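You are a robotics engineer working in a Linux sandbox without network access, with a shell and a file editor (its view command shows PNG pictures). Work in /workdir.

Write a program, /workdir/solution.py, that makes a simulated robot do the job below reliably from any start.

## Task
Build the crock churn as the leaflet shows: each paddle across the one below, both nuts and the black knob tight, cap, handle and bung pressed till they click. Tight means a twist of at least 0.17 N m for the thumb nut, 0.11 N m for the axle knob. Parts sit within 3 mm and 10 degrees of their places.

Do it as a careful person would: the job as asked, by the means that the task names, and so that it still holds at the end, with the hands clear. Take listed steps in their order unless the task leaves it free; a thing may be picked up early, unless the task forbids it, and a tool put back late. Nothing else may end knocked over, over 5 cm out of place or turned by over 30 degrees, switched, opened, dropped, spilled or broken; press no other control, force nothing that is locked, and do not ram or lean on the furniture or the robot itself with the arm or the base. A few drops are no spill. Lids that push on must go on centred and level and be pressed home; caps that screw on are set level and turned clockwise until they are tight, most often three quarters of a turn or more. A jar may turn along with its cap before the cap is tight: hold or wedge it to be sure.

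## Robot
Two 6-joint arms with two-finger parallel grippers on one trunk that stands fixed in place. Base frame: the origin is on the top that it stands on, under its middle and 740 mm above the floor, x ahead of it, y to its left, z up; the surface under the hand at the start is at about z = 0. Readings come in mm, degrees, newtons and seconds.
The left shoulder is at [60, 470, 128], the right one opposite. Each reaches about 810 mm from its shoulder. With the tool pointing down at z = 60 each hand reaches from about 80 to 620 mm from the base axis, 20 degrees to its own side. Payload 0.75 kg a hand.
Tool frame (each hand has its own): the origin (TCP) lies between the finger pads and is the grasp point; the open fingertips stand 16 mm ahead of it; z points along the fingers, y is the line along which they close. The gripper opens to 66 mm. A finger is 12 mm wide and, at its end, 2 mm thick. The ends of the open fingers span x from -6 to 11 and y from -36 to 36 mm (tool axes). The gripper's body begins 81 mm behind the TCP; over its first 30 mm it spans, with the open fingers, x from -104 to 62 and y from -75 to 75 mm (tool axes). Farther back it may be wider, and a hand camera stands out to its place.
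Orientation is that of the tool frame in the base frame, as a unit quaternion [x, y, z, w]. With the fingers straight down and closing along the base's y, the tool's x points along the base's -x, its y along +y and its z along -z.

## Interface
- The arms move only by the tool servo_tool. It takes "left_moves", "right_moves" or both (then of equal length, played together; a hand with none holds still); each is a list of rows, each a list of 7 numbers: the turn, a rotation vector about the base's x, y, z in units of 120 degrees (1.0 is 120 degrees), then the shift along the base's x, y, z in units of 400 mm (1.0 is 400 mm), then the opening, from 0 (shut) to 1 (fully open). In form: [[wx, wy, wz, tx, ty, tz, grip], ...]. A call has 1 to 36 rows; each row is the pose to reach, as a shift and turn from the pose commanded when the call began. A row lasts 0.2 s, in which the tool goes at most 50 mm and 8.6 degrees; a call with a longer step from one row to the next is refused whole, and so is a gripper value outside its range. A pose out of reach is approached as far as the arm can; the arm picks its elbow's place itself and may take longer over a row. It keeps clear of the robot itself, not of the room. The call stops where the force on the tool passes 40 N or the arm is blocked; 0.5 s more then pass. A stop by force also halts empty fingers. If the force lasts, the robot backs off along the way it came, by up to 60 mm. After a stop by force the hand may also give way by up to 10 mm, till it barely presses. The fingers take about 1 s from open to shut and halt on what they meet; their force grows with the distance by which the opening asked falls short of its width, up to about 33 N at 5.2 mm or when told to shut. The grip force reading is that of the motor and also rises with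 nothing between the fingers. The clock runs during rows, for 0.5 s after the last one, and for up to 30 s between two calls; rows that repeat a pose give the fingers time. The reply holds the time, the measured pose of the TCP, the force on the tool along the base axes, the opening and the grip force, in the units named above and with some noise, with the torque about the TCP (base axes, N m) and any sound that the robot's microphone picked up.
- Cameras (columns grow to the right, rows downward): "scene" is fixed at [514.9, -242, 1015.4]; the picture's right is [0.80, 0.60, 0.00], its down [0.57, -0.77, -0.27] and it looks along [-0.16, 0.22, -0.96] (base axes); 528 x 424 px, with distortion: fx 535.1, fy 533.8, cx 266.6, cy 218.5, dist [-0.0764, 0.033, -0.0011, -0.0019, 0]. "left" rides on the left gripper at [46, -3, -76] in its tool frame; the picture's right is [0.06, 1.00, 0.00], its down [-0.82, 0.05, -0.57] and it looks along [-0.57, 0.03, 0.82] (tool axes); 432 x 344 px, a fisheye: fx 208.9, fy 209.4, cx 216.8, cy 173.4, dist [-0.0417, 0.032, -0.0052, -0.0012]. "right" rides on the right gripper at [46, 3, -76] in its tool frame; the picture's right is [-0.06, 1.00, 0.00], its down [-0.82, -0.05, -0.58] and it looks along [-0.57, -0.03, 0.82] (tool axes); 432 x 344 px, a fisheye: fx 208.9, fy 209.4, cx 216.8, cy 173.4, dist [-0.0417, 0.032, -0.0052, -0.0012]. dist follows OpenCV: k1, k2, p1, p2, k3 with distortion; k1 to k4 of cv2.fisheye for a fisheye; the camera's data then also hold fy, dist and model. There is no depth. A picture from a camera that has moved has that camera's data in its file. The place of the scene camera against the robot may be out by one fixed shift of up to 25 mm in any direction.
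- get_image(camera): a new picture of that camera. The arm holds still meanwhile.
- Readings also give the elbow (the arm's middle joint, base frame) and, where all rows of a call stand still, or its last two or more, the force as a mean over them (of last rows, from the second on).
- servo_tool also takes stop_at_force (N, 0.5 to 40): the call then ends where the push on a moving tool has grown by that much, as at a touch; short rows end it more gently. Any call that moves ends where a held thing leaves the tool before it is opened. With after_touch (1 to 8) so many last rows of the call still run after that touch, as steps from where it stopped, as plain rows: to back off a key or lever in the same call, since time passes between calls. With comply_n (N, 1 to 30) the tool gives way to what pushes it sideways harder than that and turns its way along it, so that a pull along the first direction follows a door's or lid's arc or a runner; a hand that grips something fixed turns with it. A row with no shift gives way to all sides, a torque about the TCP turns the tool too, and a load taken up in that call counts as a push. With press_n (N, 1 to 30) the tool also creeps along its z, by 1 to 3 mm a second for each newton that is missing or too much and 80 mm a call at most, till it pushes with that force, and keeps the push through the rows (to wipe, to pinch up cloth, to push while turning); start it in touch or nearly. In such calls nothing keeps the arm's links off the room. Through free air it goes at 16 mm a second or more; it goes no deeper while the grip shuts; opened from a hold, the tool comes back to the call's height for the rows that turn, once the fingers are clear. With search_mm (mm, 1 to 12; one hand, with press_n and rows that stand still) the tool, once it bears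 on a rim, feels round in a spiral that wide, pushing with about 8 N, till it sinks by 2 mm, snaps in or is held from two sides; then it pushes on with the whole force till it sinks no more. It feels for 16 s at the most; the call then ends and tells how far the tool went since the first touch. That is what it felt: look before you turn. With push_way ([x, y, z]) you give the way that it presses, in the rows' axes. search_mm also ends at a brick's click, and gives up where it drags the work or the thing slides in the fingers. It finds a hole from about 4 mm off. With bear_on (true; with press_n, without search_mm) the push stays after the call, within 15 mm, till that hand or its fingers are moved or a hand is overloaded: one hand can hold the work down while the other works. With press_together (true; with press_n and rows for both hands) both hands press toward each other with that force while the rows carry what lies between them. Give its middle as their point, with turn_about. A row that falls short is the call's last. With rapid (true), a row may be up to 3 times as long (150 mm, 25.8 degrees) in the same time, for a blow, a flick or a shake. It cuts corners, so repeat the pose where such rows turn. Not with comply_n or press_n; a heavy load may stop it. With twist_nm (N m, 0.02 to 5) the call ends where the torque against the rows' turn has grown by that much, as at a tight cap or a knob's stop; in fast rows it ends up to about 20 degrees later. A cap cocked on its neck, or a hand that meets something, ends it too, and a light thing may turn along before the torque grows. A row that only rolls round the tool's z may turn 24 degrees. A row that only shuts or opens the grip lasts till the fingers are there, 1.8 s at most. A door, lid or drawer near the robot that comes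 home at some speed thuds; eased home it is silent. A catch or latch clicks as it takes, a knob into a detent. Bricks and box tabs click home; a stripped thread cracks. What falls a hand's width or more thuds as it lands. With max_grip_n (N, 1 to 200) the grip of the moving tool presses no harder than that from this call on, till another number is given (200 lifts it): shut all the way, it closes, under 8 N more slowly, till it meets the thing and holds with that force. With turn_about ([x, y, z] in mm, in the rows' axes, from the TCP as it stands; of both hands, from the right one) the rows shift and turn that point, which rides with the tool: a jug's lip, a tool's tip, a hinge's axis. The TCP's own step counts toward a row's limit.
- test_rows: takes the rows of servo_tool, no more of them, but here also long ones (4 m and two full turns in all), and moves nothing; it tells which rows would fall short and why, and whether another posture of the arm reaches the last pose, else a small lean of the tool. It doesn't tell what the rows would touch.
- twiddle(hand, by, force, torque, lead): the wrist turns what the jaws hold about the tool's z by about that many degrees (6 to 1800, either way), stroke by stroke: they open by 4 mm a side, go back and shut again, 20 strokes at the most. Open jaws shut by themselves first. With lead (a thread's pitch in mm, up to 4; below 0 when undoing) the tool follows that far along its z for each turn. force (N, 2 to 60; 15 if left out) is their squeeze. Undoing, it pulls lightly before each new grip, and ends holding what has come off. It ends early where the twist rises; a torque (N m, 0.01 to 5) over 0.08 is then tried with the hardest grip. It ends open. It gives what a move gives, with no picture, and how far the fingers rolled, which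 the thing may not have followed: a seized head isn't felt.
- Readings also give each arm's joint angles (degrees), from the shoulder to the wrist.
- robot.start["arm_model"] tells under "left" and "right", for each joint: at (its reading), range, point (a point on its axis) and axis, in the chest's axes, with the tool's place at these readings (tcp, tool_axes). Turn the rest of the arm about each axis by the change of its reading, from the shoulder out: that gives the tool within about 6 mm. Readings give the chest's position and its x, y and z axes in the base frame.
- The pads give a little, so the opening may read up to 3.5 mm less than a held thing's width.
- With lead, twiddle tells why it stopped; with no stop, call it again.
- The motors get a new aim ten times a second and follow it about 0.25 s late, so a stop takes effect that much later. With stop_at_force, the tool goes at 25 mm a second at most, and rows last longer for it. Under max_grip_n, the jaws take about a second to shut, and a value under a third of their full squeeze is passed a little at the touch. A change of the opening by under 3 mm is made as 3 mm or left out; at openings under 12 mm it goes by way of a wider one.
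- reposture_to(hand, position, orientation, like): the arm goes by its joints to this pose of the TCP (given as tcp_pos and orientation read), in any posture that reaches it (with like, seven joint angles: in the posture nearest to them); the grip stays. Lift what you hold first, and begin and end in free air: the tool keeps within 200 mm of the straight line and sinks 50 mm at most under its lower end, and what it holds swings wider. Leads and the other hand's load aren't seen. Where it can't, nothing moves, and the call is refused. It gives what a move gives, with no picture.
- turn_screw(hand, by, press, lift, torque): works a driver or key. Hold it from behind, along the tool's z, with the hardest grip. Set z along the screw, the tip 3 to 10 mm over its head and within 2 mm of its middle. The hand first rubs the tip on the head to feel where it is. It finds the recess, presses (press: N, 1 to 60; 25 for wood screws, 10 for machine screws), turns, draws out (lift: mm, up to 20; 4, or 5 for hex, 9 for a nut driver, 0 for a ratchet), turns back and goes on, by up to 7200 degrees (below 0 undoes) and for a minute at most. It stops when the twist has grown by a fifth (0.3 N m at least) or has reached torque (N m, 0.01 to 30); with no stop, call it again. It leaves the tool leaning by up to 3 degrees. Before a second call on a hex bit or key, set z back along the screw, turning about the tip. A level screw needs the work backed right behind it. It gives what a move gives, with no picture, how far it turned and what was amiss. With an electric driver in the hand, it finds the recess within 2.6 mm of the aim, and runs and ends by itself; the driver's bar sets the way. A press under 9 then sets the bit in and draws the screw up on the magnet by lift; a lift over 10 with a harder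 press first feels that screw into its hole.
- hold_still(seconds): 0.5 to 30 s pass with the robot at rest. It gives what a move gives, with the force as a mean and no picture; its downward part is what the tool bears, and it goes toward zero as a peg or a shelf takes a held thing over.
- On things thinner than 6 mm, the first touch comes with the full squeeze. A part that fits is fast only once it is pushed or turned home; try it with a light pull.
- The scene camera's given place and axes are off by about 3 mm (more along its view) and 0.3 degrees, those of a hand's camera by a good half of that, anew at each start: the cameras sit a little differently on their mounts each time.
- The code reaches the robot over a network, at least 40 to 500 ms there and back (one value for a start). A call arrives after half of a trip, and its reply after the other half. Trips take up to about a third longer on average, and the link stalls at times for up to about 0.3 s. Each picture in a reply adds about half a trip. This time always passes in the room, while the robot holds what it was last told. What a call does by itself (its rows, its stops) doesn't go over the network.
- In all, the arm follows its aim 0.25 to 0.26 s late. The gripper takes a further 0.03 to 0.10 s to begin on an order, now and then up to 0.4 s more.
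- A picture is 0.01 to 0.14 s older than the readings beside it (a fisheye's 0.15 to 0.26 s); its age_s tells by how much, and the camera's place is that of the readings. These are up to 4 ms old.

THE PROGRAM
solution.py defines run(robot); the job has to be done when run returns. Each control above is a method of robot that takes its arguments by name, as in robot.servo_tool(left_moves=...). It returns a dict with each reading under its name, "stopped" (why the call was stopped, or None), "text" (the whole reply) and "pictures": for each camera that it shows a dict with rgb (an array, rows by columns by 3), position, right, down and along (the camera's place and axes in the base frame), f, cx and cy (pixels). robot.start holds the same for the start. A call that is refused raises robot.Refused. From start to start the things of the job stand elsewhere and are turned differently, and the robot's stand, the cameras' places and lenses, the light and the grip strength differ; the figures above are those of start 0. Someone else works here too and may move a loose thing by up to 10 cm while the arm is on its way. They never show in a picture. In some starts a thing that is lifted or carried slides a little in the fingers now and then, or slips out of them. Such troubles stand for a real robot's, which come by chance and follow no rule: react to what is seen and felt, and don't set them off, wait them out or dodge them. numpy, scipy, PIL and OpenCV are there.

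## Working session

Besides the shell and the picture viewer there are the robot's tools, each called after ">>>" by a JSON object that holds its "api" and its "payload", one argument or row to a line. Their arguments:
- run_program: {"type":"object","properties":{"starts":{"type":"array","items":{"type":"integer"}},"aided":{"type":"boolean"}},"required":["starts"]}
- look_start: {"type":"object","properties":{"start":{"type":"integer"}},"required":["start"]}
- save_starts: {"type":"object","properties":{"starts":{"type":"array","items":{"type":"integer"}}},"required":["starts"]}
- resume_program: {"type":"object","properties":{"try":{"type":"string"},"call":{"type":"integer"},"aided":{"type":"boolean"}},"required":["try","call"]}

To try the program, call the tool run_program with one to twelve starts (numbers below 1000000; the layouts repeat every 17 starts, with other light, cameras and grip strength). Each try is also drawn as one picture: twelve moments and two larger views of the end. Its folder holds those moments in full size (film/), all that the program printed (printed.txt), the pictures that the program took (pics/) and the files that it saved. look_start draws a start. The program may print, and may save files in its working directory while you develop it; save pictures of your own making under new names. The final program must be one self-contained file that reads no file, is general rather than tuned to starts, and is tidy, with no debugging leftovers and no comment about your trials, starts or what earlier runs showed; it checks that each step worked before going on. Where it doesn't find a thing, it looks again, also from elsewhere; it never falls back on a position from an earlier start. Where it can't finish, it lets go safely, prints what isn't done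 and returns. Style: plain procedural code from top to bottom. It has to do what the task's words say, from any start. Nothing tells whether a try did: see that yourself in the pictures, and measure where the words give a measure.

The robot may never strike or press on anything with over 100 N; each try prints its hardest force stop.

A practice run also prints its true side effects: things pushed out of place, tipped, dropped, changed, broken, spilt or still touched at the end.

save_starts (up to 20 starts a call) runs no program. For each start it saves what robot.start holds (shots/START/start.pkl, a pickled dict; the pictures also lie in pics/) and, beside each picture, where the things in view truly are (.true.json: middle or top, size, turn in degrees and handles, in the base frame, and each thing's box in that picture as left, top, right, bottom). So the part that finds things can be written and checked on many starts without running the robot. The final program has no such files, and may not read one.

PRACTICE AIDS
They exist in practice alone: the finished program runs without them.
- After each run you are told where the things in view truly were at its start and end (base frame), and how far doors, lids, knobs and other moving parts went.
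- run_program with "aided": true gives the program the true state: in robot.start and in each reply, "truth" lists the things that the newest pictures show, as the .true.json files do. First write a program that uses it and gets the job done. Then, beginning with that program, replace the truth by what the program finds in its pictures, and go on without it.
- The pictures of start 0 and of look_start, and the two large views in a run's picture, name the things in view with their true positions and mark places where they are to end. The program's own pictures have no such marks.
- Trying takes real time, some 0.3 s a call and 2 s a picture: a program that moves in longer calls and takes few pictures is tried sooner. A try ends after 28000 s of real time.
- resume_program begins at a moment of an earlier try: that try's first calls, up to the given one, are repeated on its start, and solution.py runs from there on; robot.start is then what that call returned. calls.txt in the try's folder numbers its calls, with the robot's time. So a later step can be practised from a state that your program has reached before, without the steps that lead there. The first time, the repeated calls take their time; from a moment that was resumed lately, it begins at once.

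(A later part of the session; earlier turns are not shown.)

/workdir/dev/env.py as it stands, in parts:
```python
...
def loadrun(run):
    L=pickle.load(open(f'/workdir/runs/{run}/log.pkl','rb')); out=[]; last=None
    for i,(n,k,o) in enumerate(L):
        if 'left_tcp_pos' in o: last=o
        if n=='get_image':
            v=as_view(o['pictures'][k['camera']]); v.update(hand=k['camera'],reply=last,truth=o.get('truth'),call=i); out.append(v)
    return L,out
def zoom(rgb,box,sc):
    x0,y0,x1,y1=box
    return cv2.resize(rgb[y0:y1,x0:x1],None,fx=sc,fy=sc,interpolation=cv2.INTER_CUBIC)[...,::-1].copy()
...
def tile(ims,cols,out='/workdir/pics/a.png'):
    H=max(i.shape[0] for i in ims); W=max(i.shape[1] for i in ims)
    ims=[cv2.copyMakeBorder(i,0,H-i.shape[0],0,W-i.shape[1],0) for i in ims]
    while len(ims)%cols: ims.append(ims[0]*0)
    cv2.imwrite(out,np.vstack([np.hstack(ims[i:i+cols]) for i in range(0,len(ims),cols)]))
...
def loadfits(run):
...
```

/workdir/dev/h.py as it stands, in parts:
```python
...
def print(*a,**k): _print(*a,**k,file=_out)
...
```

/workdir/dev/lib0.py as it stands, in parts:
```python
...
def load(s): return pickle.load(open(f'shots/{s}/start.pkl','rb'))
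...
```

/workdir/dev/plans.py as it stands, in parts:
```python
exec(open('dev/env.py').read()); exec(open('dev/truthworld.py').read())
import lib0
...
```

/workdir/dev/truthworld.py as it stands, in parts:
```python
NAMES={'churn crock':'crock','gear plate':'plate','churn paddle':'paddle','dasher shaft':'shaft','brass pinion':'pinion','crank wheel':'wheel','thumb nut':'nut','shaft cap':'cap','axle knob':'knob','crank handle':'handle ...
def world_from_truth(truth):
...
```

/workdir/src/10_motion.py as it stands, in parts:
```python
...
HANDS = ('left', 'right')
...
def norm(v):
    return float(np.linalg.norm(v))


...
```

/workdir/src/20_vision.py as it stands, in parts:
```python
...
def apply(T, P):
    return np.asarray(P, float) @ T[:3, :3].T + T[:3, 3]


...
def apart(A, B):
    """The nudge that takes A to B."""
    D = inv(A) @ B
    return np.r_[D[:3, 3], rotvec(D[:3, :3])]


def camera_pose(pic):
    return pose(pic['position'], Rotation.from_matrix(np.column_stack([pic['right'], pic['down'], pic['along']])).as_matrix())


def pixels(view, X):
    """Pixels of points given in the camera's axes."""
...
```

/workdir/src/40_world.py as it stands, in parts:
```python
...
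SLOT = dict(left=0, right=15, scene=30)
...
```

View /workdir/pics/a.png

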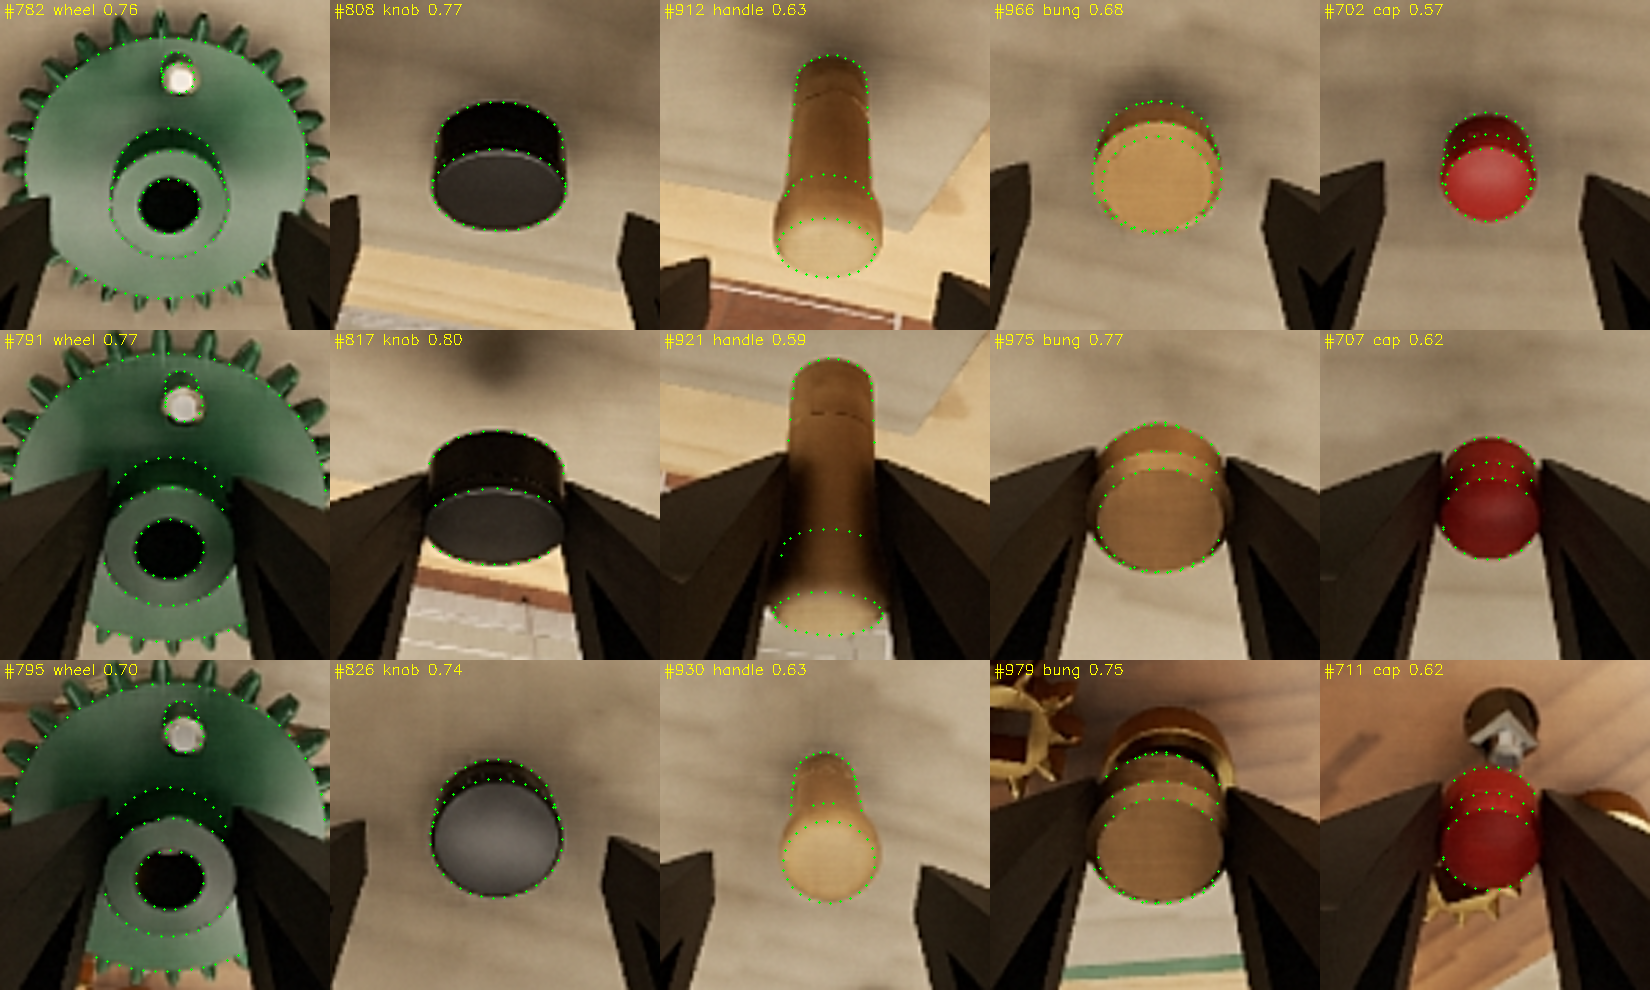

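```bash
cd /workdir && sed -n '852,921p' runs/017_start0/trace.txt | grep "dip\|TRUTH\|see_held" | cut -c1-140; python - <<'E'
exec(open('dev/env.py').read())
L,F=loadfits('017_start0')
def crop(c,name,size=330,pad=1.6):
    o=L[c][2]; cam=list(o['pictures'])[0]; t=[t for t in o['truth'] if t['name']==name and 'box' in t]
    if not t: return None
    b=t[0]['box']; cx,cy=(b[0]+b[2])//2,(b[1]+b[3])//2; h=int(max(b[2]-b[0],b[3]-b[1])*pad/2)+3
    x0,y0=max(cx-h,0),max(cy-h,0); im=zoom(o['pictures'][cam]['rgb'],(x0,y0,x0+2*h,y0+2*h),size/(2*h)); cv2.putText(im,str(c),(3,14),0,.5,(0,255,255),1); return im
ims=[]
for c in (700,702,780,782,806,808,824,826,910,912,928,930):
    im=crop(c,'cork bung')
    if im is not None: ims.append(im)
ims=ims[:8]
for c in (835,844): ims.append(crop(c,'axle knob',pad=2.2))
ims+= [crop(c,'cork bung',pad=2.2) for c in (1047,1049,1050,1051,1052) if c<len(L) and L[c][0]=='get_image']
ims+= [crop(802,'crank wheel',pad=.8)]
tile([i for i in ims if i is not None],5)
E
```

```text
1284.3 #835 see_held knob 0.67 [ 1.12 -0.89 19.85] rot [  2.6  -1.6 104.5] gap 23.1
1297.7 #841 dip 12.7 -> [0.5 45.7 124.8 | tilt 1.2 0.7 yaw -45.5] F [-2.4, 10.3, 2.7] 
1301.7 #844 see_held knob 0.62 [ 1.2  -0.92 19.72] rot [  3.2  -1.4 104.5] gap 23.1
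1314.5 #850 dip 11.4 -> [1.9 48.1 122.7 | tilt 0.1 -0.4 yaw -44.8] F [-3.4, 8.4, 4.1] 
1318.5 #853 see_held knob 0.64 [ 1.45 -0.98 19.66] rot [  4.6  -1.5 104.4] gap 23.1
1331.9 #859 dip 12.3 -> [0.1 46.5 124.7 | tilt 1.2 0.8 yaw -44.8] F [-2.1, 3.0, 5.7] 
1335.8 #862 see_held knob 0.68 [ 1.98 -0.94 19.44] rot [  6.9  -1.3 104.4] gap 23.1
1349.5 #868 dip 14.1 -> [-0.0 44.4 124.7 | tilt 1.0 0.6 yaw -45.2] F [-1.9, 8.9, 4.6] 
1353.4 #871 see_held knob 0.69 [ 2.65 -0.94 19.47] rot [ 10.4  -1.3 104.3] gap 22.9
1366.9 #877 dip 11.5 -> [0.3 44.6 124.8 | tilt 1.4 1.0 yaw -44.6] F [-2.6, 5.5, 5.0] 
1370.8 #880 see_held knob 0.76 [ 3.41 -0.85 19.35] rot [ 15.8  -1.1 104.2] gap 22.9
1378.1 #883 dip 11.1 -> [1.1 47.4 122.8 | tilt 0.8 0.0 yaw -45.3] F [-1.3, 5.0, 4.4] 
1382.0 #886 see_held knob 0.70 [ 4.57 -0.87 18.77] rot [ 17.2  -1.  104.2] gap 23.2
1395.7 #892 dip 13.4 -> [1.7 48.1 123.2 | tilt 0.6 0.5 yaw -45.1] F [-0.7, 2.9, 6.7] 
1399.6 #895 see_held knob 0.67 [ 5.61 -0.93 18.69] rot [ 18.4  -1.2 103.8] gap 23.1
1406.7 #898 dip 16.1 -> [-0.5 44.3 124.7 | tilt 0.9 0.2 yaw -44.8] F [-1.9, 1.8, 5.8] 
1410.6 #901 see_held knob 0.78 [ 6.12 -0.99 18.3 ] rot [ 21.2  -1.4 103.2] gap 22.9
TRUTH knob [-1.3 42. ] yaw -54 tilt 0 z [133. 145.]
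TRUTH knob [-14.8   9.8] yaw -20 tilt 143 z [ 99. 125.]Traceback (most recent call last):
  File "<stdin>", line 16, in <module>
  File "<string>", line 25, in tile
ValueError: max() iterable argument is empty
```

View /workdir/pics/a.png

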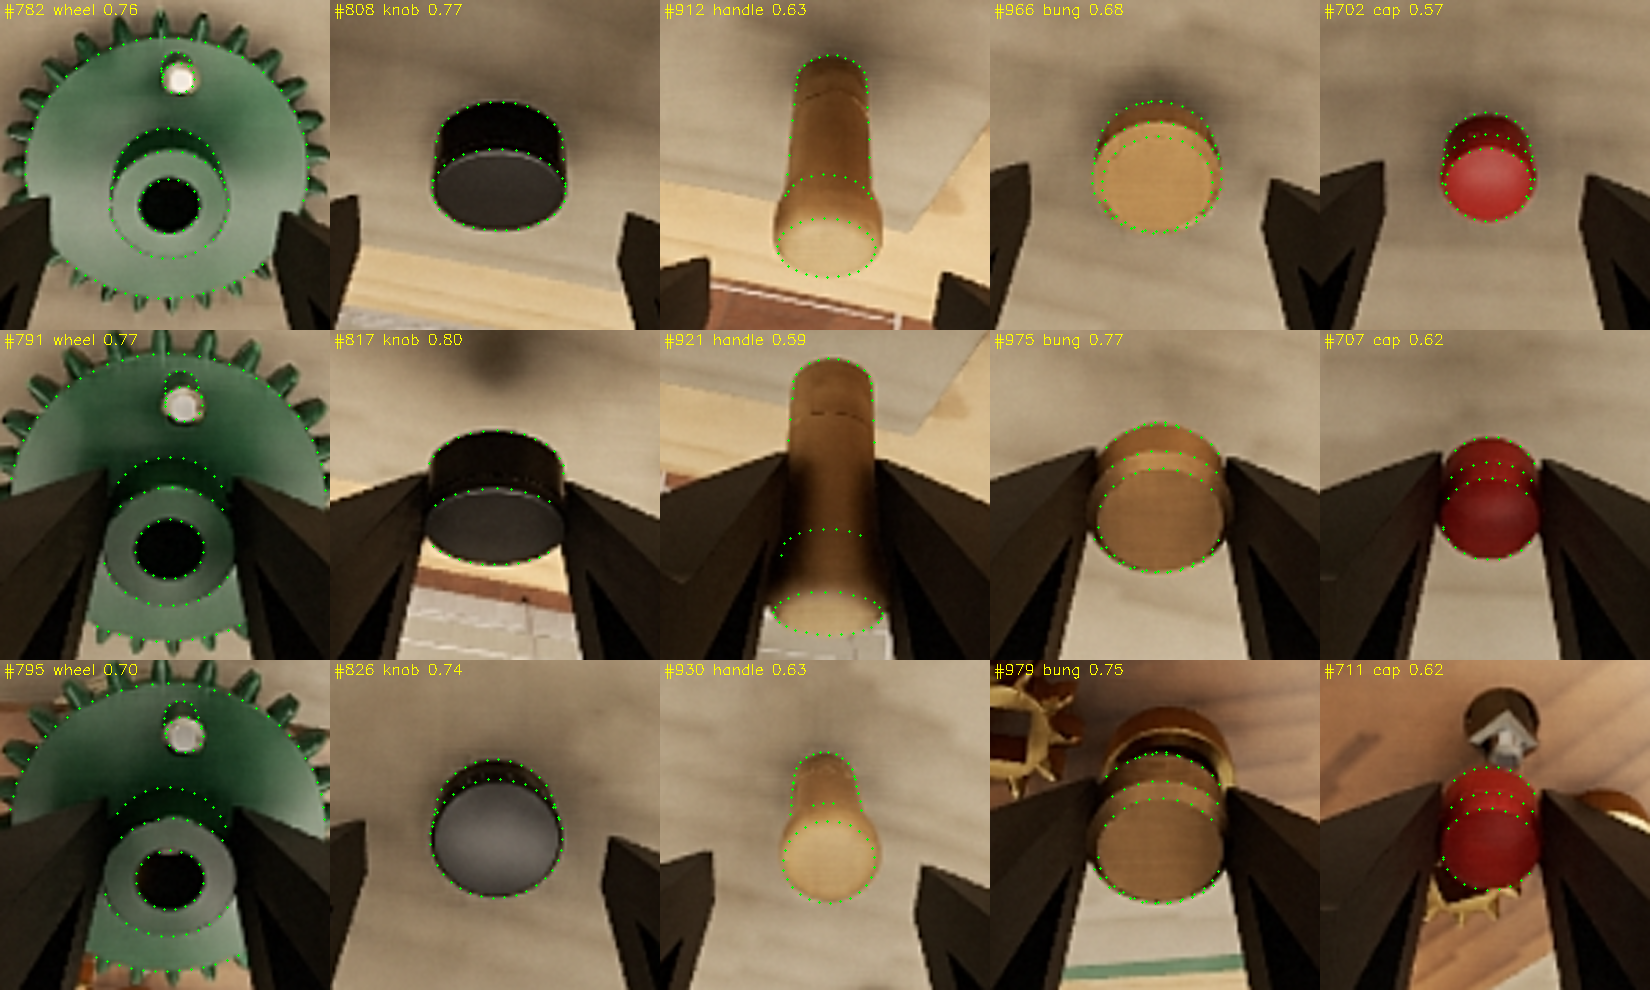

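```bash
cd /workdir && cat >> dev/env.py <<'E'
def tcrop(L,c,name,size=330,mm=30,k=0):
    o=L[c][2]; cam=list(o['pictures'])[0]; pic=o['pictures'][cam]; t=[t for t in o.get('truth',[]) if name in t['name']]
    if len(t)<=k: return None
    X=apply(inv(camera_pose(pic)),t[k]['centre']); cx,cy=pixels(pic,X).round().astype(int); h=int(mm*pic['f']/norm(X))+8
    rgb=cv2.copyMakeBorder(pic['rgb'],200,200,200,200,0); x0,y0=cx-h+200,cy-h+200
    im=zoom(rgb,(x0,y0,x0+2*h,y0+2*h),size/(2*h)); cv2.putText(im,str(c),(3,14),0,.5,(0,255,255),1); return im
E
python - <<'E'
exec(open('dev/env.py').read())
L,F=loadfits('017_start0')
ims=[tcrop(L,c,'bung') for c in (620,622,700,702,780,782,806,808,824,826,910,912,928,930)]
ims=[i for i in ims if i is not None][:10]
ims+=[tcrop(L,c,'knob') for c in (835,844)]
ims+=[tcrop(L,c,'bung') for c in range(1047,len(L)) if L[c][0]=='get_image']
ims+=[tcrop(L,802,'wheel')]
tile([i for i in ims if i is not None],6)
E
```

```text
(no output)
```

View /workdir/pics/a.png

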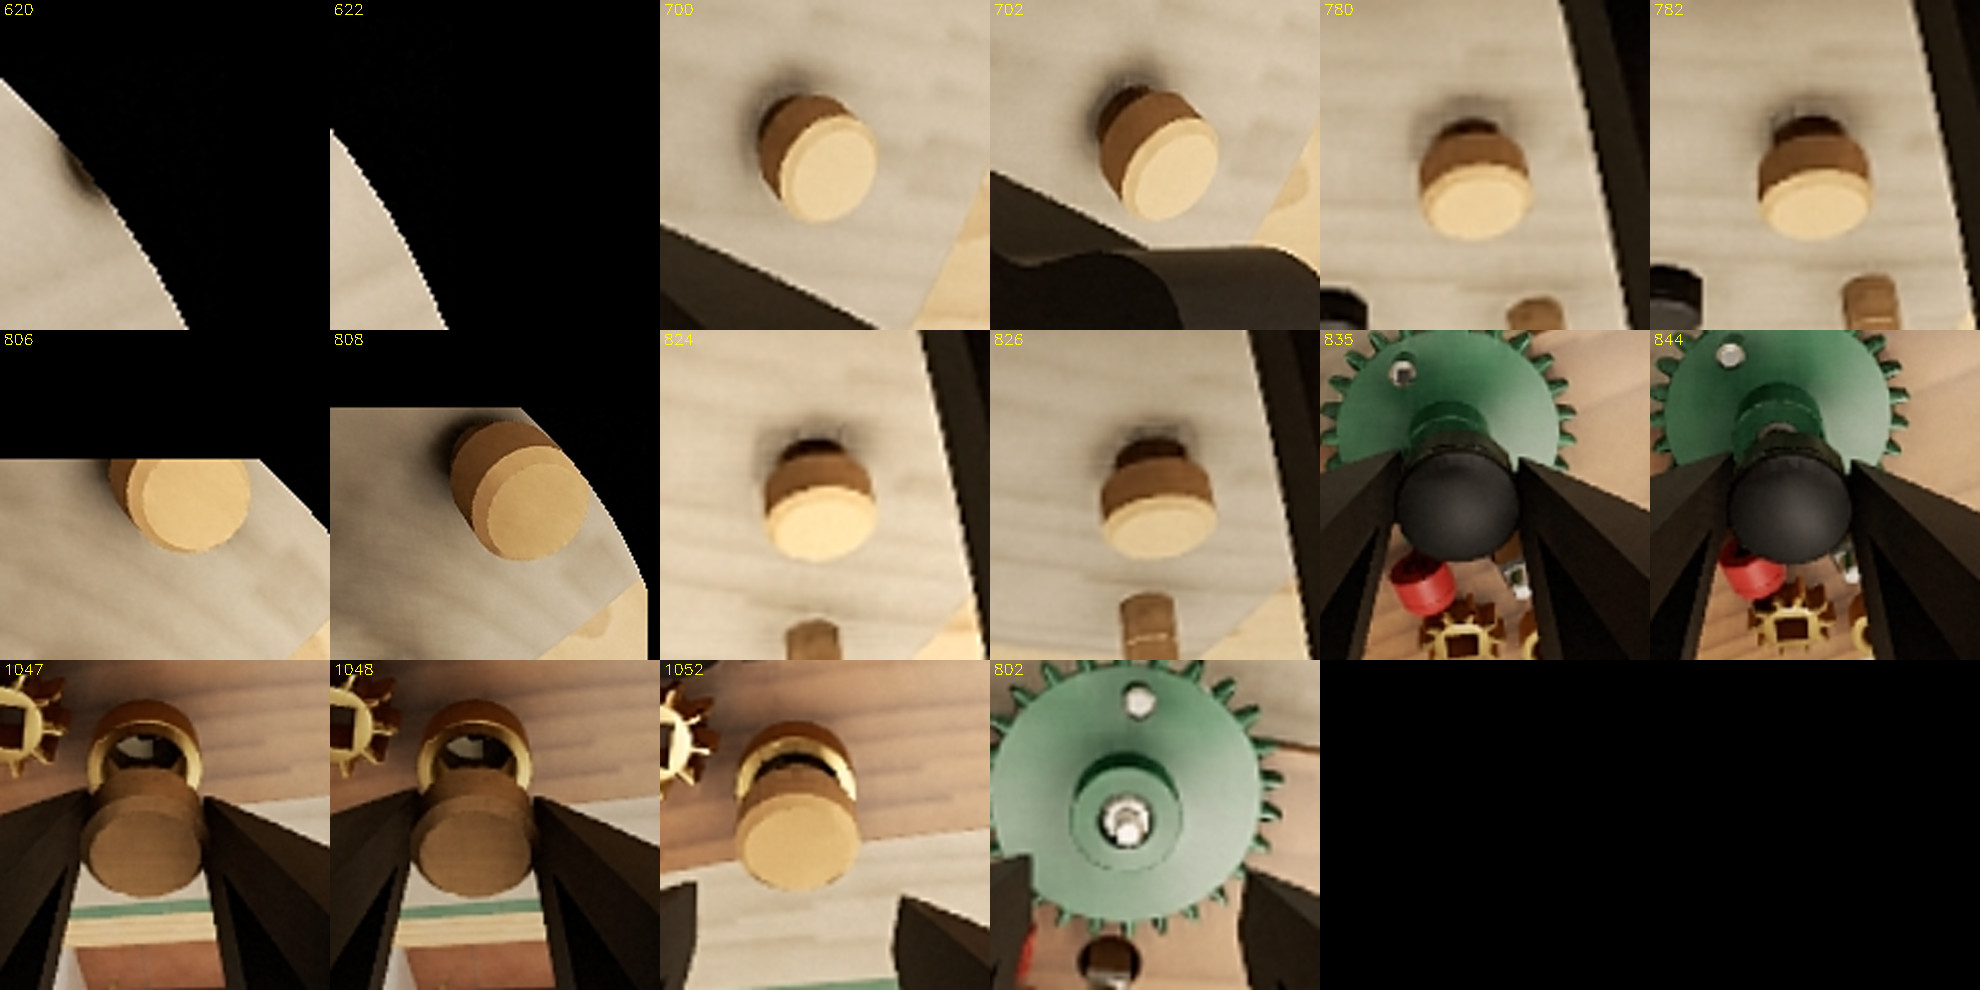

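```bash
cd /workdir && for r in 017_start0 017_start2; do awk '/----- [67] nut/{p=1} /----- 8/{p=0} p' runs/$r/trace.txt | grep "see_held\|dip.*-> \[\|see_built\|-----" | awk '/-----/{n=0} /see_built/{n++} n<2' | cut -c1-120; done; python - <<'E'
exec(open('dev/env.py').read())
import os
for f in sorted(glob.glob('ck/*.pkl'),key=os.path.getmtime)[-22:]:
    d=pickle.load(open(f,'rb')); x=d['x']
    pl=[t for t in d['things'] if t['name']=='plate'][0]
    print(os.path.basename(f)[:7],d['done'],'L',x[9:12].round(1),np.degrees(x[12:15]).round(1),'R',x[24:27].round(1),np.degrees(x[27:30]).round(1),'plate',pl['pose'][:3,3].round(1),np.degrees(pl['pose'][:2,2]).round(1))
for h in HANDS: print(h,apart(d[h]['given'],d[h]['mount']), np.degrees(d['x'][SLOT[h]:SLOT[h]+9]))
E
```

```text
----- 6 nut
 417.9 #229 see_held nut 0.67 [ 3.29 -0.06 20.19] rot [  21.6    0.3 -179.6] gap 23.8
 442.7 #244 see_held nut 0.82 [-1.17 -0.05 20.23] rot [ -1.4  -0.5 179.8] gap 23.8
 445.9 #246 see_held nut 0.80 [-1.03 -0.04 20.04] rot [ -1.   -0.6 179.8] gap 23.8
 447.9 #248 see_held nut 0.81 [-1.   -0.06 20.15] rot [ -0.8  -0.5 179.8] gap 23.8
 461.0 #254 dip 13.8 -> [-69.8 -0.5 100.3 | tilt 0.1 0.3 yaw 29.9] F [0.5, -0.6, 1.5] 
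 465.0 #258 see_built nut 0.71 [-71.2 0.3 100.2 | tilt -0.0 -0.6 yaw -0.0]
----- 7 nut
 664.4 #424 see_held nut 0.79 [ 6.6   0.46 24.62] rot [23.2  0.6 90.9] gap 23.7
 688.2 #438 see_held nut 0.78 [-1.25  0.33 17.08] rot [-0.9  1.2 89.9] gap 23.8
 691.2 #440 see_held nut 0.79 [-1.16  0.33 16.97] rot [-0.9  0.9 89.8] gap 23.8
 693.2 #442 see_held nut 0.77 [-0.88  0.4  16.72] rot [-0.8  0.8 89.6] gap 23.8
 706.5 #448 dip 15.7 -> [70.6 0.1 101.2 | tilt 0.2 -0.9 yaw -14.9] F [2.3, -2.7, 7.6] 
 710.6 #452 see_built nut 0.72 [70.4 -0.1 100.2 | tilt 0.2 0.7 yaw -0.0]
----- 6 nut
 457.6 #255 see_held nut 0.75 [ 0.57  0.01 18.52] rot [ 1.3 -0.3 -0.8] gap 23.8
 490.8 #272 see_held nut 0.76 [-1.54  0.33 20.82] rot [ -1.2  -0.1 179. ] gap 23.8
 495.4 #274 see_held nut 0.71 [-1.55  0.38 20.43] rot [ -1.8   0.2 179. ] gap 23.8
 497.5 #276 see_held nut 0.75 [-1.55  0.43 20.43] rot [ -2.    0.5 179. ] gap 23.8
 510.7 #282 dip 16.7 -> [-69.5 0.1 101.1 | tilt -0.4 0.2 yaw -89.9] F [-3.5, -3.7, -1.2] 
 514.7 #286 see_built nut 0.77 [-68.8 -0.8 101.0 | tilt -0.1 -0.1 yaw 0.2]
----- 7 nut
 708.5 #441 see_held nut 0.79 [-0.37  0.05 18.07] rot [1.6 0.2 0.1] gap 23.8
 712.1 #443 see_held nut 0.67 [-0.4  -0.03 18.06] rot [1.5 0.1 0.2] gap 23.8
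 714.2 #445 see_held nut 0.63 [-0.3   0.06 17.77] rot [1.1 0.2 0.1] gap 23.8
 727.3 #451 dip 12.8 -> [68.8 0.5 101.7 | tilt 0.1 -0.0 yaw -15.0] F [-5.2, 12.3, -3.8] 
 731.9 #455 see_built nut 0.30 [70.0 0.0 101.7 | tilt 0.0 0.0 yaw 0.0]
132.40_ 2 L [0. 0. 0.] [0. 0. 0.] R [ 0.1 -0.1 -0.1] [ 0.1 -0.  -0. ] plate [ 465. -255.   12.] [0. 0.]
190.80_ 3 L [0. 0. 0.] [0. 0. 0.] R [-0.1  0.1 -0.1] [-0.   0.1  0.1] plate [ 470. -251.   12.] [0. 0.]
188.80_ 3 L [-0.1  0.4 -0.2] [0.1 0.2 0.1] R [0.1 0.1 0.1] [-0.1 -0.  -0. ] plate [ 101. -121.   12.] [0. 0.]
207.40_ 3 L [0. 0. 0.] [0. 0. 0.] R [ 0.2 -0.  -0.4] [ 0.1  0.  -0. ] plate [ 465. -255.   12.] [0. 0.]
231.40_ 4 L [-0.1  0.4 -0.2] [0.1 0.2 0.1] R [0.1 0.1 0.2] [-0.1 -0.  -0. ] plate [ 101. -121.   12.] [0. 0.]
275.80_ 4 L [0. 0. 0.] [0. 0. 0.] R [ 0.3 -0.1 -0.4] [ 0.1  0.  -0. ] plate [ 465. -255.   12.] [0. 0.]
352.00_ 5 L [-0.1  0.4 -0.2] [0.1 0.2 0.1] R [0.  0.1 0.2] [-0.1 -0.  -0. ] plate [ 101. -121.   12.] [0. 0.]
401.80_ 5 L [-0. -0. -0.] [-0. -0. -0.] R [ 0.3 -0.2 -0.4] [ 0.  0. -0.] plate [ 465. -255.   12.] [0. 0.]
395.20_ 6 L [-0.1  0.4 -0.2] [0.1 0.2 0.1] R [0.1 0.  0.3] [-0.2 -0.  -0. ] plate [-0.   0.  84.5] [0. 0.]
426.70_ 6 L [-0. -0. -0.] [-0. -0. -0.] R [ 0.3 -0.3 -0.5] [ 0.  0. -0.] plate [ 0.  -0.  84.5] [0. 0.]
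680.30_ 7 L [-0.  0.  0.] [0. 0. 0.] R [ 0.3 -0.3 -0.5] [ 0.  0. -0.] plate [ 0.  -0.  84.5] [0. 0.]
738.20_ 8 L [-0.  0.  0.] [0. 0. 0.] R [ 0.3 -0.3 -0.5] [ 0.  0. -0.] plate [ 0.  -0.  84.5] [0. 0.]
640.00_ 7 L [-0.1  0.4 -0.2] [0.1 0.2 0.1] R [0.  0.3 0.2] [-0.2  0.1  0.1] plate [ 1.   0.7 83.7] [0.5 0.8]
834.70_ 9 L [-0.  0.  0.] [ 0. -0.  0.] R [ 0.3 -0.3 -0.6] [ 0.  0. -0.] plate [ 0.  -0.  84.5] [0. 0.]
949.50_ 10 L [-0.   0.   0.1] [ 0. -0.  0.] R [ 0.3 -0.2 -0.6] [ 0.  0. -0.] plate [ 0.  -0.  84.5] [0. 0.]
897.70_ 8 L [-0.7  0.6  0.6] [ 0.4 -0.   0.1] R [-0.   0.5  0.4] [-0.2  0.1  0.1] plate [ 1.   0.7 83.7] [0.5 0.8]
1049.80 9 L [-0.5 -0.1  0.6] [0.2 0.  0.1] R [0.1 0.6 0.2] [-0.2  0.1  0.1] plate [ 1.   0.7 83.7] [0.5 0.8]
1190.70 10 L [-0.8 -0.5  1.2] [ 0.2 -0.   0.1] R [ 0.2  1.  -0.4] [-0.2  0.1  0.1] plate [ 1.   0.7 83.7] [0.5 0.8]
1233.10 11 L [-0.7 -0.5  1.3] [ 0.2 -0.   0.1] R [ 0.1  1.  -0.4] [-0.2  0.1  0.1] plate [ 1.   0.7 83.7] [0.5 0.8]
1416.50 12 L [-0.8 -1.   1.4] [ 0.2 -0.   0.1] R [ 0.1  1.1 -0.5] [-0.2  0.1  0.1] plate [ 1.   0.7 83.7] [0.5 0.8]
1512.30 13 L [-0.8 -1.   1.5] [ 0.2 -0.   0.1] R [ 0.1  1.1 -0.5] [-0.2  0.1  0.1] plate [ 1.   0.7 83.7] [0.5 0.8]
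1679.30 14 L [-0.9 -1.   1.6] [ 0.2 -0.   0.1] R [ 0.1  1.2 -0.7] [-0.2  0.1  0.1] plate [ 1.   0.7 83.7] [0.5 0.8]
left [-0.69  0.45  1.9   0.    0.   -0.  ] [-0.59 -0.09 -1.3   2.86  0.03 -1.26 -0.31  1.49 -0.08]
right [ 1.26  1.4  -2.31 -0.   -0.    0.  ] [ 0.85 -0.02  0.02 -1.79  0.39  1.12  0.37  0.07 -0.53]
```

```bash
cd /workdir && ls && wc -l src/*.py dev/*.py && cat src/10_motion.py
```

```text
__pycache__
ck
dev
lib0.py
mk
pics
runs
shots
show
solution.py
src
start0
   188 src/10_motion.py
   231 src/20_vision.py
    39 src/30_shapes.py
   147 src/40_world.py
   202 src/50_plan.py
   155 src/60_grasp.py
   231 src/70_build.py
    40 dev/ba1.py
    35 dev/ba2.py
    54 dev/ba3.py
    38 dev/base.py
    32 dev/cal1.py
    25 dev/cal2.py
    15 dev/e1.py
    38 dev/e10.py
    27 dev/e11.py
    24 dev/e12.py
    22 dev/e2.py
    24 dev/e3.py
    28 dev/e4.py
    32 dev/e5.py
    33 dev/e6.py
    20 dev/e7.py
    15 dev/e8.py
    29 dev/e9.py
    72 dev/env.py
    47 dev/fing.py
    83 dev/h.py
    26 dev/kin.py
    10 dev/lib0.py
    13 dev/mont.py
    25 dev/plans.py
    37 dev/shapes.py
    14 dev/spy.py
    16 dev/t.py
    16 dev/truthworld.py
   121 dev/vis0.py
  2204 total
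import numpy as np
from numpy.linalg import inv
import cv2
from scipy.spatial.transform import Rotation
from scipy.optimize import least_squares

HANDS = ('left', 'right')
UP = np.array([0., 0., 1.])
LINK_TO_TOOL = np.array([[0., 0, 1], [0, 1, 0], [-1, 0, 0]])
STICTION = np.radians([.33, .7, .45, .25, .2, .35])      # first guess of each joint's dead band
STIFFNESS = 160                                         # of shoulder and elbow, in N m a radian
S = {}                                                  # all that is known about this job


def turn(w):
    return Rotation.from_rotvec(w).as_matrix()


def rotvec(R):
    return Rotation.from_matrix(R).as_rotvec()


def about(axis, a):
    c, s = np.cos(a), np.sin(a)
    i, j = (axis + 1) % 3, (axis + 2) % 3
    R = np.eye(3)
    R[i, i], R[i, j], R[j, i], R[j, j] = c, -s, s, c
    return R


def wrap(a, period=2 * np.pi):
    return (a + period / 2) % period - period / 2


def norm(v):
    return float(np.linalg.norm(v))


def new_arm(start, hand):
    model = start['arm_model'][hand]
    pts = np.array(model['point']) + start['chest position']
    tcp = np.array(model['tcp']) + start['chest position']
    S[hand] = dict(shoulder=pts[1], links=(norm(pts[3] - pts[1]), norm(pts[5] - pts[3]), norm(tcp - pts[5])),
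                   grip=1., held=None, lag=np.column_stack([np.zeros(6), STICTION]),
                   lag_cov=np.array([np.diag([.015, d * .3]) ** 2 for d in STICTION]))
    S[hand]['q'] = S[hand]['aim'] = joints(hand, *read_pose(start, hand))


def read_pose(reply, hand):
    return np.array(reply[hand + '_tcp_pos'], float), Rotation.from_quat(reply[hand + '_orientation']).as_matrix()


def chain(hand, q):
    """Elbow, wrist, TCP and tool axes for the angles: azimuth, lift, bend, twist, pitch, roll."""
    upper, fore, tool = S[hand]['links']
    R = about(2, q[0]) @ about(1, -q[1])
    elbow = S[hand]['shoulder'] + upper * R[:, 0]
    R = R @ about(1, q[2])
    wrist = elbow + fore * R[:, 0]
    R = R @ about(0, q[3]) @ about(1, q[4]) @ about(0, q[5])
    return elbow, wrist, wrist + tool * R[:, 0], R @ LINK_TO_TOOL


def joints(hand, p, R):
    """Inverse of chain; a place out of reach gives a straight arm."""
    upper, fore, tool = S[hand]['links']
    w = p - tool * R[:, 2] - S[hand]['shoulder']
    d = min(norm(w), upper + fore - 1e-3)
    azimuth = np.arctan2(w[1], w[0])
    lift = np.arctan2(w[2], np.hypot(w[0], w[1])) + np.arccos((upper ** 2 + d ** 2 - fore ** 2) / (2 * upper * d))
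    bend = np.arccos((d ** 2 - upper ** 2 - fore ** 2) / (2 * upper * fore))
    W = (about(2, azimuth) @ about(1, bend - lift)).T @ R @ LINK_TO_TOOL.T
    return np.array([azimuth, lift, bend, np.arctan2(W[1, 0], -W[2, 0]), np.arccos(np.clip(W[0, 0], -1, 1)),
                     np.arctan2(W[0, 1], W[0, 2])])


def note(reply):
    S['reply'] = reply
    S['clicked'] = S.get('clicked') or any(word in str(reply.get('heard')) for word in ('click', 'snap'))
    for hand in HANDS:
        S[hand]['q'] = joints(hand, *read_pose(reply, hand))
        S[hand]['gap'] = reply[hand + '_finger_gap']
    return reply


def fell_short(reply):
    return bool(reply['stopped']) or any('out of reach' in key for key in reply)


def send(hand, aims, grips=None, **options):
    """Play joint aims as rows, in as many calls as they need."""
    arm = S[hand]
    grips = [arm['grip']] * len(aims) if grips is None else grips
    rows, (p0, R0) = [], chain(hand, arm['aim'])[2:]
    for i, (aim, grip) in enumerate(zip(aims, grips)):
        p, R = chain(hand, aim)[2:]
        rows.append([*(rotvec(R @ R0.T) / np.radians(120)).tolist(), *((p - p0) / 400).tolist(), float(grip)])
        if i == len(aims) - 1 or len(rows) == 36 or np.abs(rows[-1][:6]).max() > .8:
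            reply = note(S['robot'].servo_tool(**{hand + '_moves': rows}, **options))
            arm['aim'], arm['grip'], rows, p0, R0 = aim, grip, [], p, R
            if fell_short(reply):
                lose_aim(hand)
                break
    return reply


def lose_aim(hand):
    """After a call that moved the aim by itself, it is known only roughly until the next reposture."""
    S[hand]['aim'], S[hand]['lost'] = S[hand]['q'].copy(), True


def reposture(hand, q):
    """Go by the joints to q, in free air. From then on the commanded pose is known exactly."""
    arm = S[hand]
    aim = q + arm['lag'][:, 0]
    p, R = chain(hand, aim)[2:]
    reply = note(S['robot'].reposture_to(hand=hand, position=p.tolist(), orientation=Rotation.from_matrix(R).as_quat().tolist()))
    arm['aim'], arm['lost'] = aim, False
    if fell_short(reply):
        lose_aim(hand)
    return reply


def learn_lag(hand, lag, way, travel):
    """A moving joint trails its aim by an offset plus a dead band; keep both up to date."""
    arm = S[hand]
    if np.abs(lag - arm['lag'][:, 0] - way * arm['lag'][:, 1]).max() > np.radians(2.2):
        return
    for j in range(6):
        cov = arm['lag_cov'][j]
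        cov += np.diag([2e-4 + (.003, .04, .04, .003, .005, .003)[j] * travel, 1e-4 + .002 * travel]) ** 2
        if way[j]:
            H = np.array([1., way[j]])
            gain = cov @ H / (H @ cov @ H + 1.6e-3 ** 2)
            arm['lag'][j] += gain * (lag[j] - H @ arm['lag'][j])
            cov -= np.outer(gain, H @ cov)
    arm['lag'][:, 0] = np.clip(arm['lag'][:, 0], -.045, .045)
    arm['lag'][:, 1] = np.clip(arm['lag'][:, 1], .3 * STICTION, 2 * STICTION)


def follow(hand, path, learn=True, grip=None, **options):
    """Take the joints along a path, leading each by its dead band in the way it is to go, then ease the lead."""
    arm = S[hand]
    start = arm['q']
    lead, at, way, aims = arm['aim'] - start, start.copy(), np.zeros(6), []
    for q in path:
        moves = np.abs(q - at) > np.radians([.03, .03, .05, .1, .1, .15])
        way[moves] = np.sign(q - at)[moves]
        at[moves] = q[moves]
        lead[moves] = (arm['lag'][:, 0] + way * arm['lag'][:, 1])[moves]
        aims.append(at + lead)
    aims = spaced(hand, aims)
    aims += aims[-1:] * 2 + [aims[-1] - .7 * way * arm['lag'][:, 1]]
    reply = send(hand, aims, None if grip is None else [grip] * len(aims), **options)
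    if learn and not arm.get('lost'):
        learn_lag(hand, aims[-2] - arm['q'], way * (np.abs(arm['q'] - start) > np.array([.012, .012, .012, .004, .004, .004])), np.abs(path[-1] - start)[1:3].max())
    return reply


def spaced(hand, aims):
    """Put in more rows where a step would be too long."""
    out, last = [], S[hand]['aim']
    for aim in aims:
        (p0, R0), (p1, R1) = chain(hand, last)[2:], chain(hand, aim)[2:]
        n = int(max(norm(p1 - p0) / 46, np.degrees(norm(rotvec(R1 @ R0.T))) / 8.2)) + 1
        out += [last + (aim - last) * (i + 1) / n for i in range(n)]
        last = aim
    return out


def eased(n):
    parts = np.ones(n) if n < 3 else np.r_[.5, np.ones(n - 1), .5]
    return np.cumsum(parts) / parts.sum()


def line(hand, q0, q1, step):
    """Joint path that takes the TCP straight from q0 to q1, easing in and out."""
    (p0, R0), (p1, R1) = chain(hand, q0)[2:], chain(hand, q1)[2:]
    swing = max(abs(q1[5] - q0[5] - q1[0] + q0[0]), norm(rotvec(R1 @ R0.T)))
    n = int(max(norm(p1 - p0) / step, np.degrees(swing) / 7.5)) + 1
    return [joints(hand, p0 + f * (p1 - p0), chain(hand, q0 + f * (q1 - q0))[3]) for f in eased(n)]


def arc(hand, q0, q1, step):
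    """Joint path on which all joints turn evenly."""
    ends = [chain(hand, q0 + f * (q1 - q0))[2:] for f in np.linspace(0, 1, 7)]
    n = max(max(norm(b[0] - a[0]) / step, np.degrees(norm(rotvec(b[1] @ a[1].T))) / 7.5) for a, b in zip(ends, ends[1:]))
    return [q0 + f * (q1 - q0) for f in eased(int(6 * n) + 1)]
```

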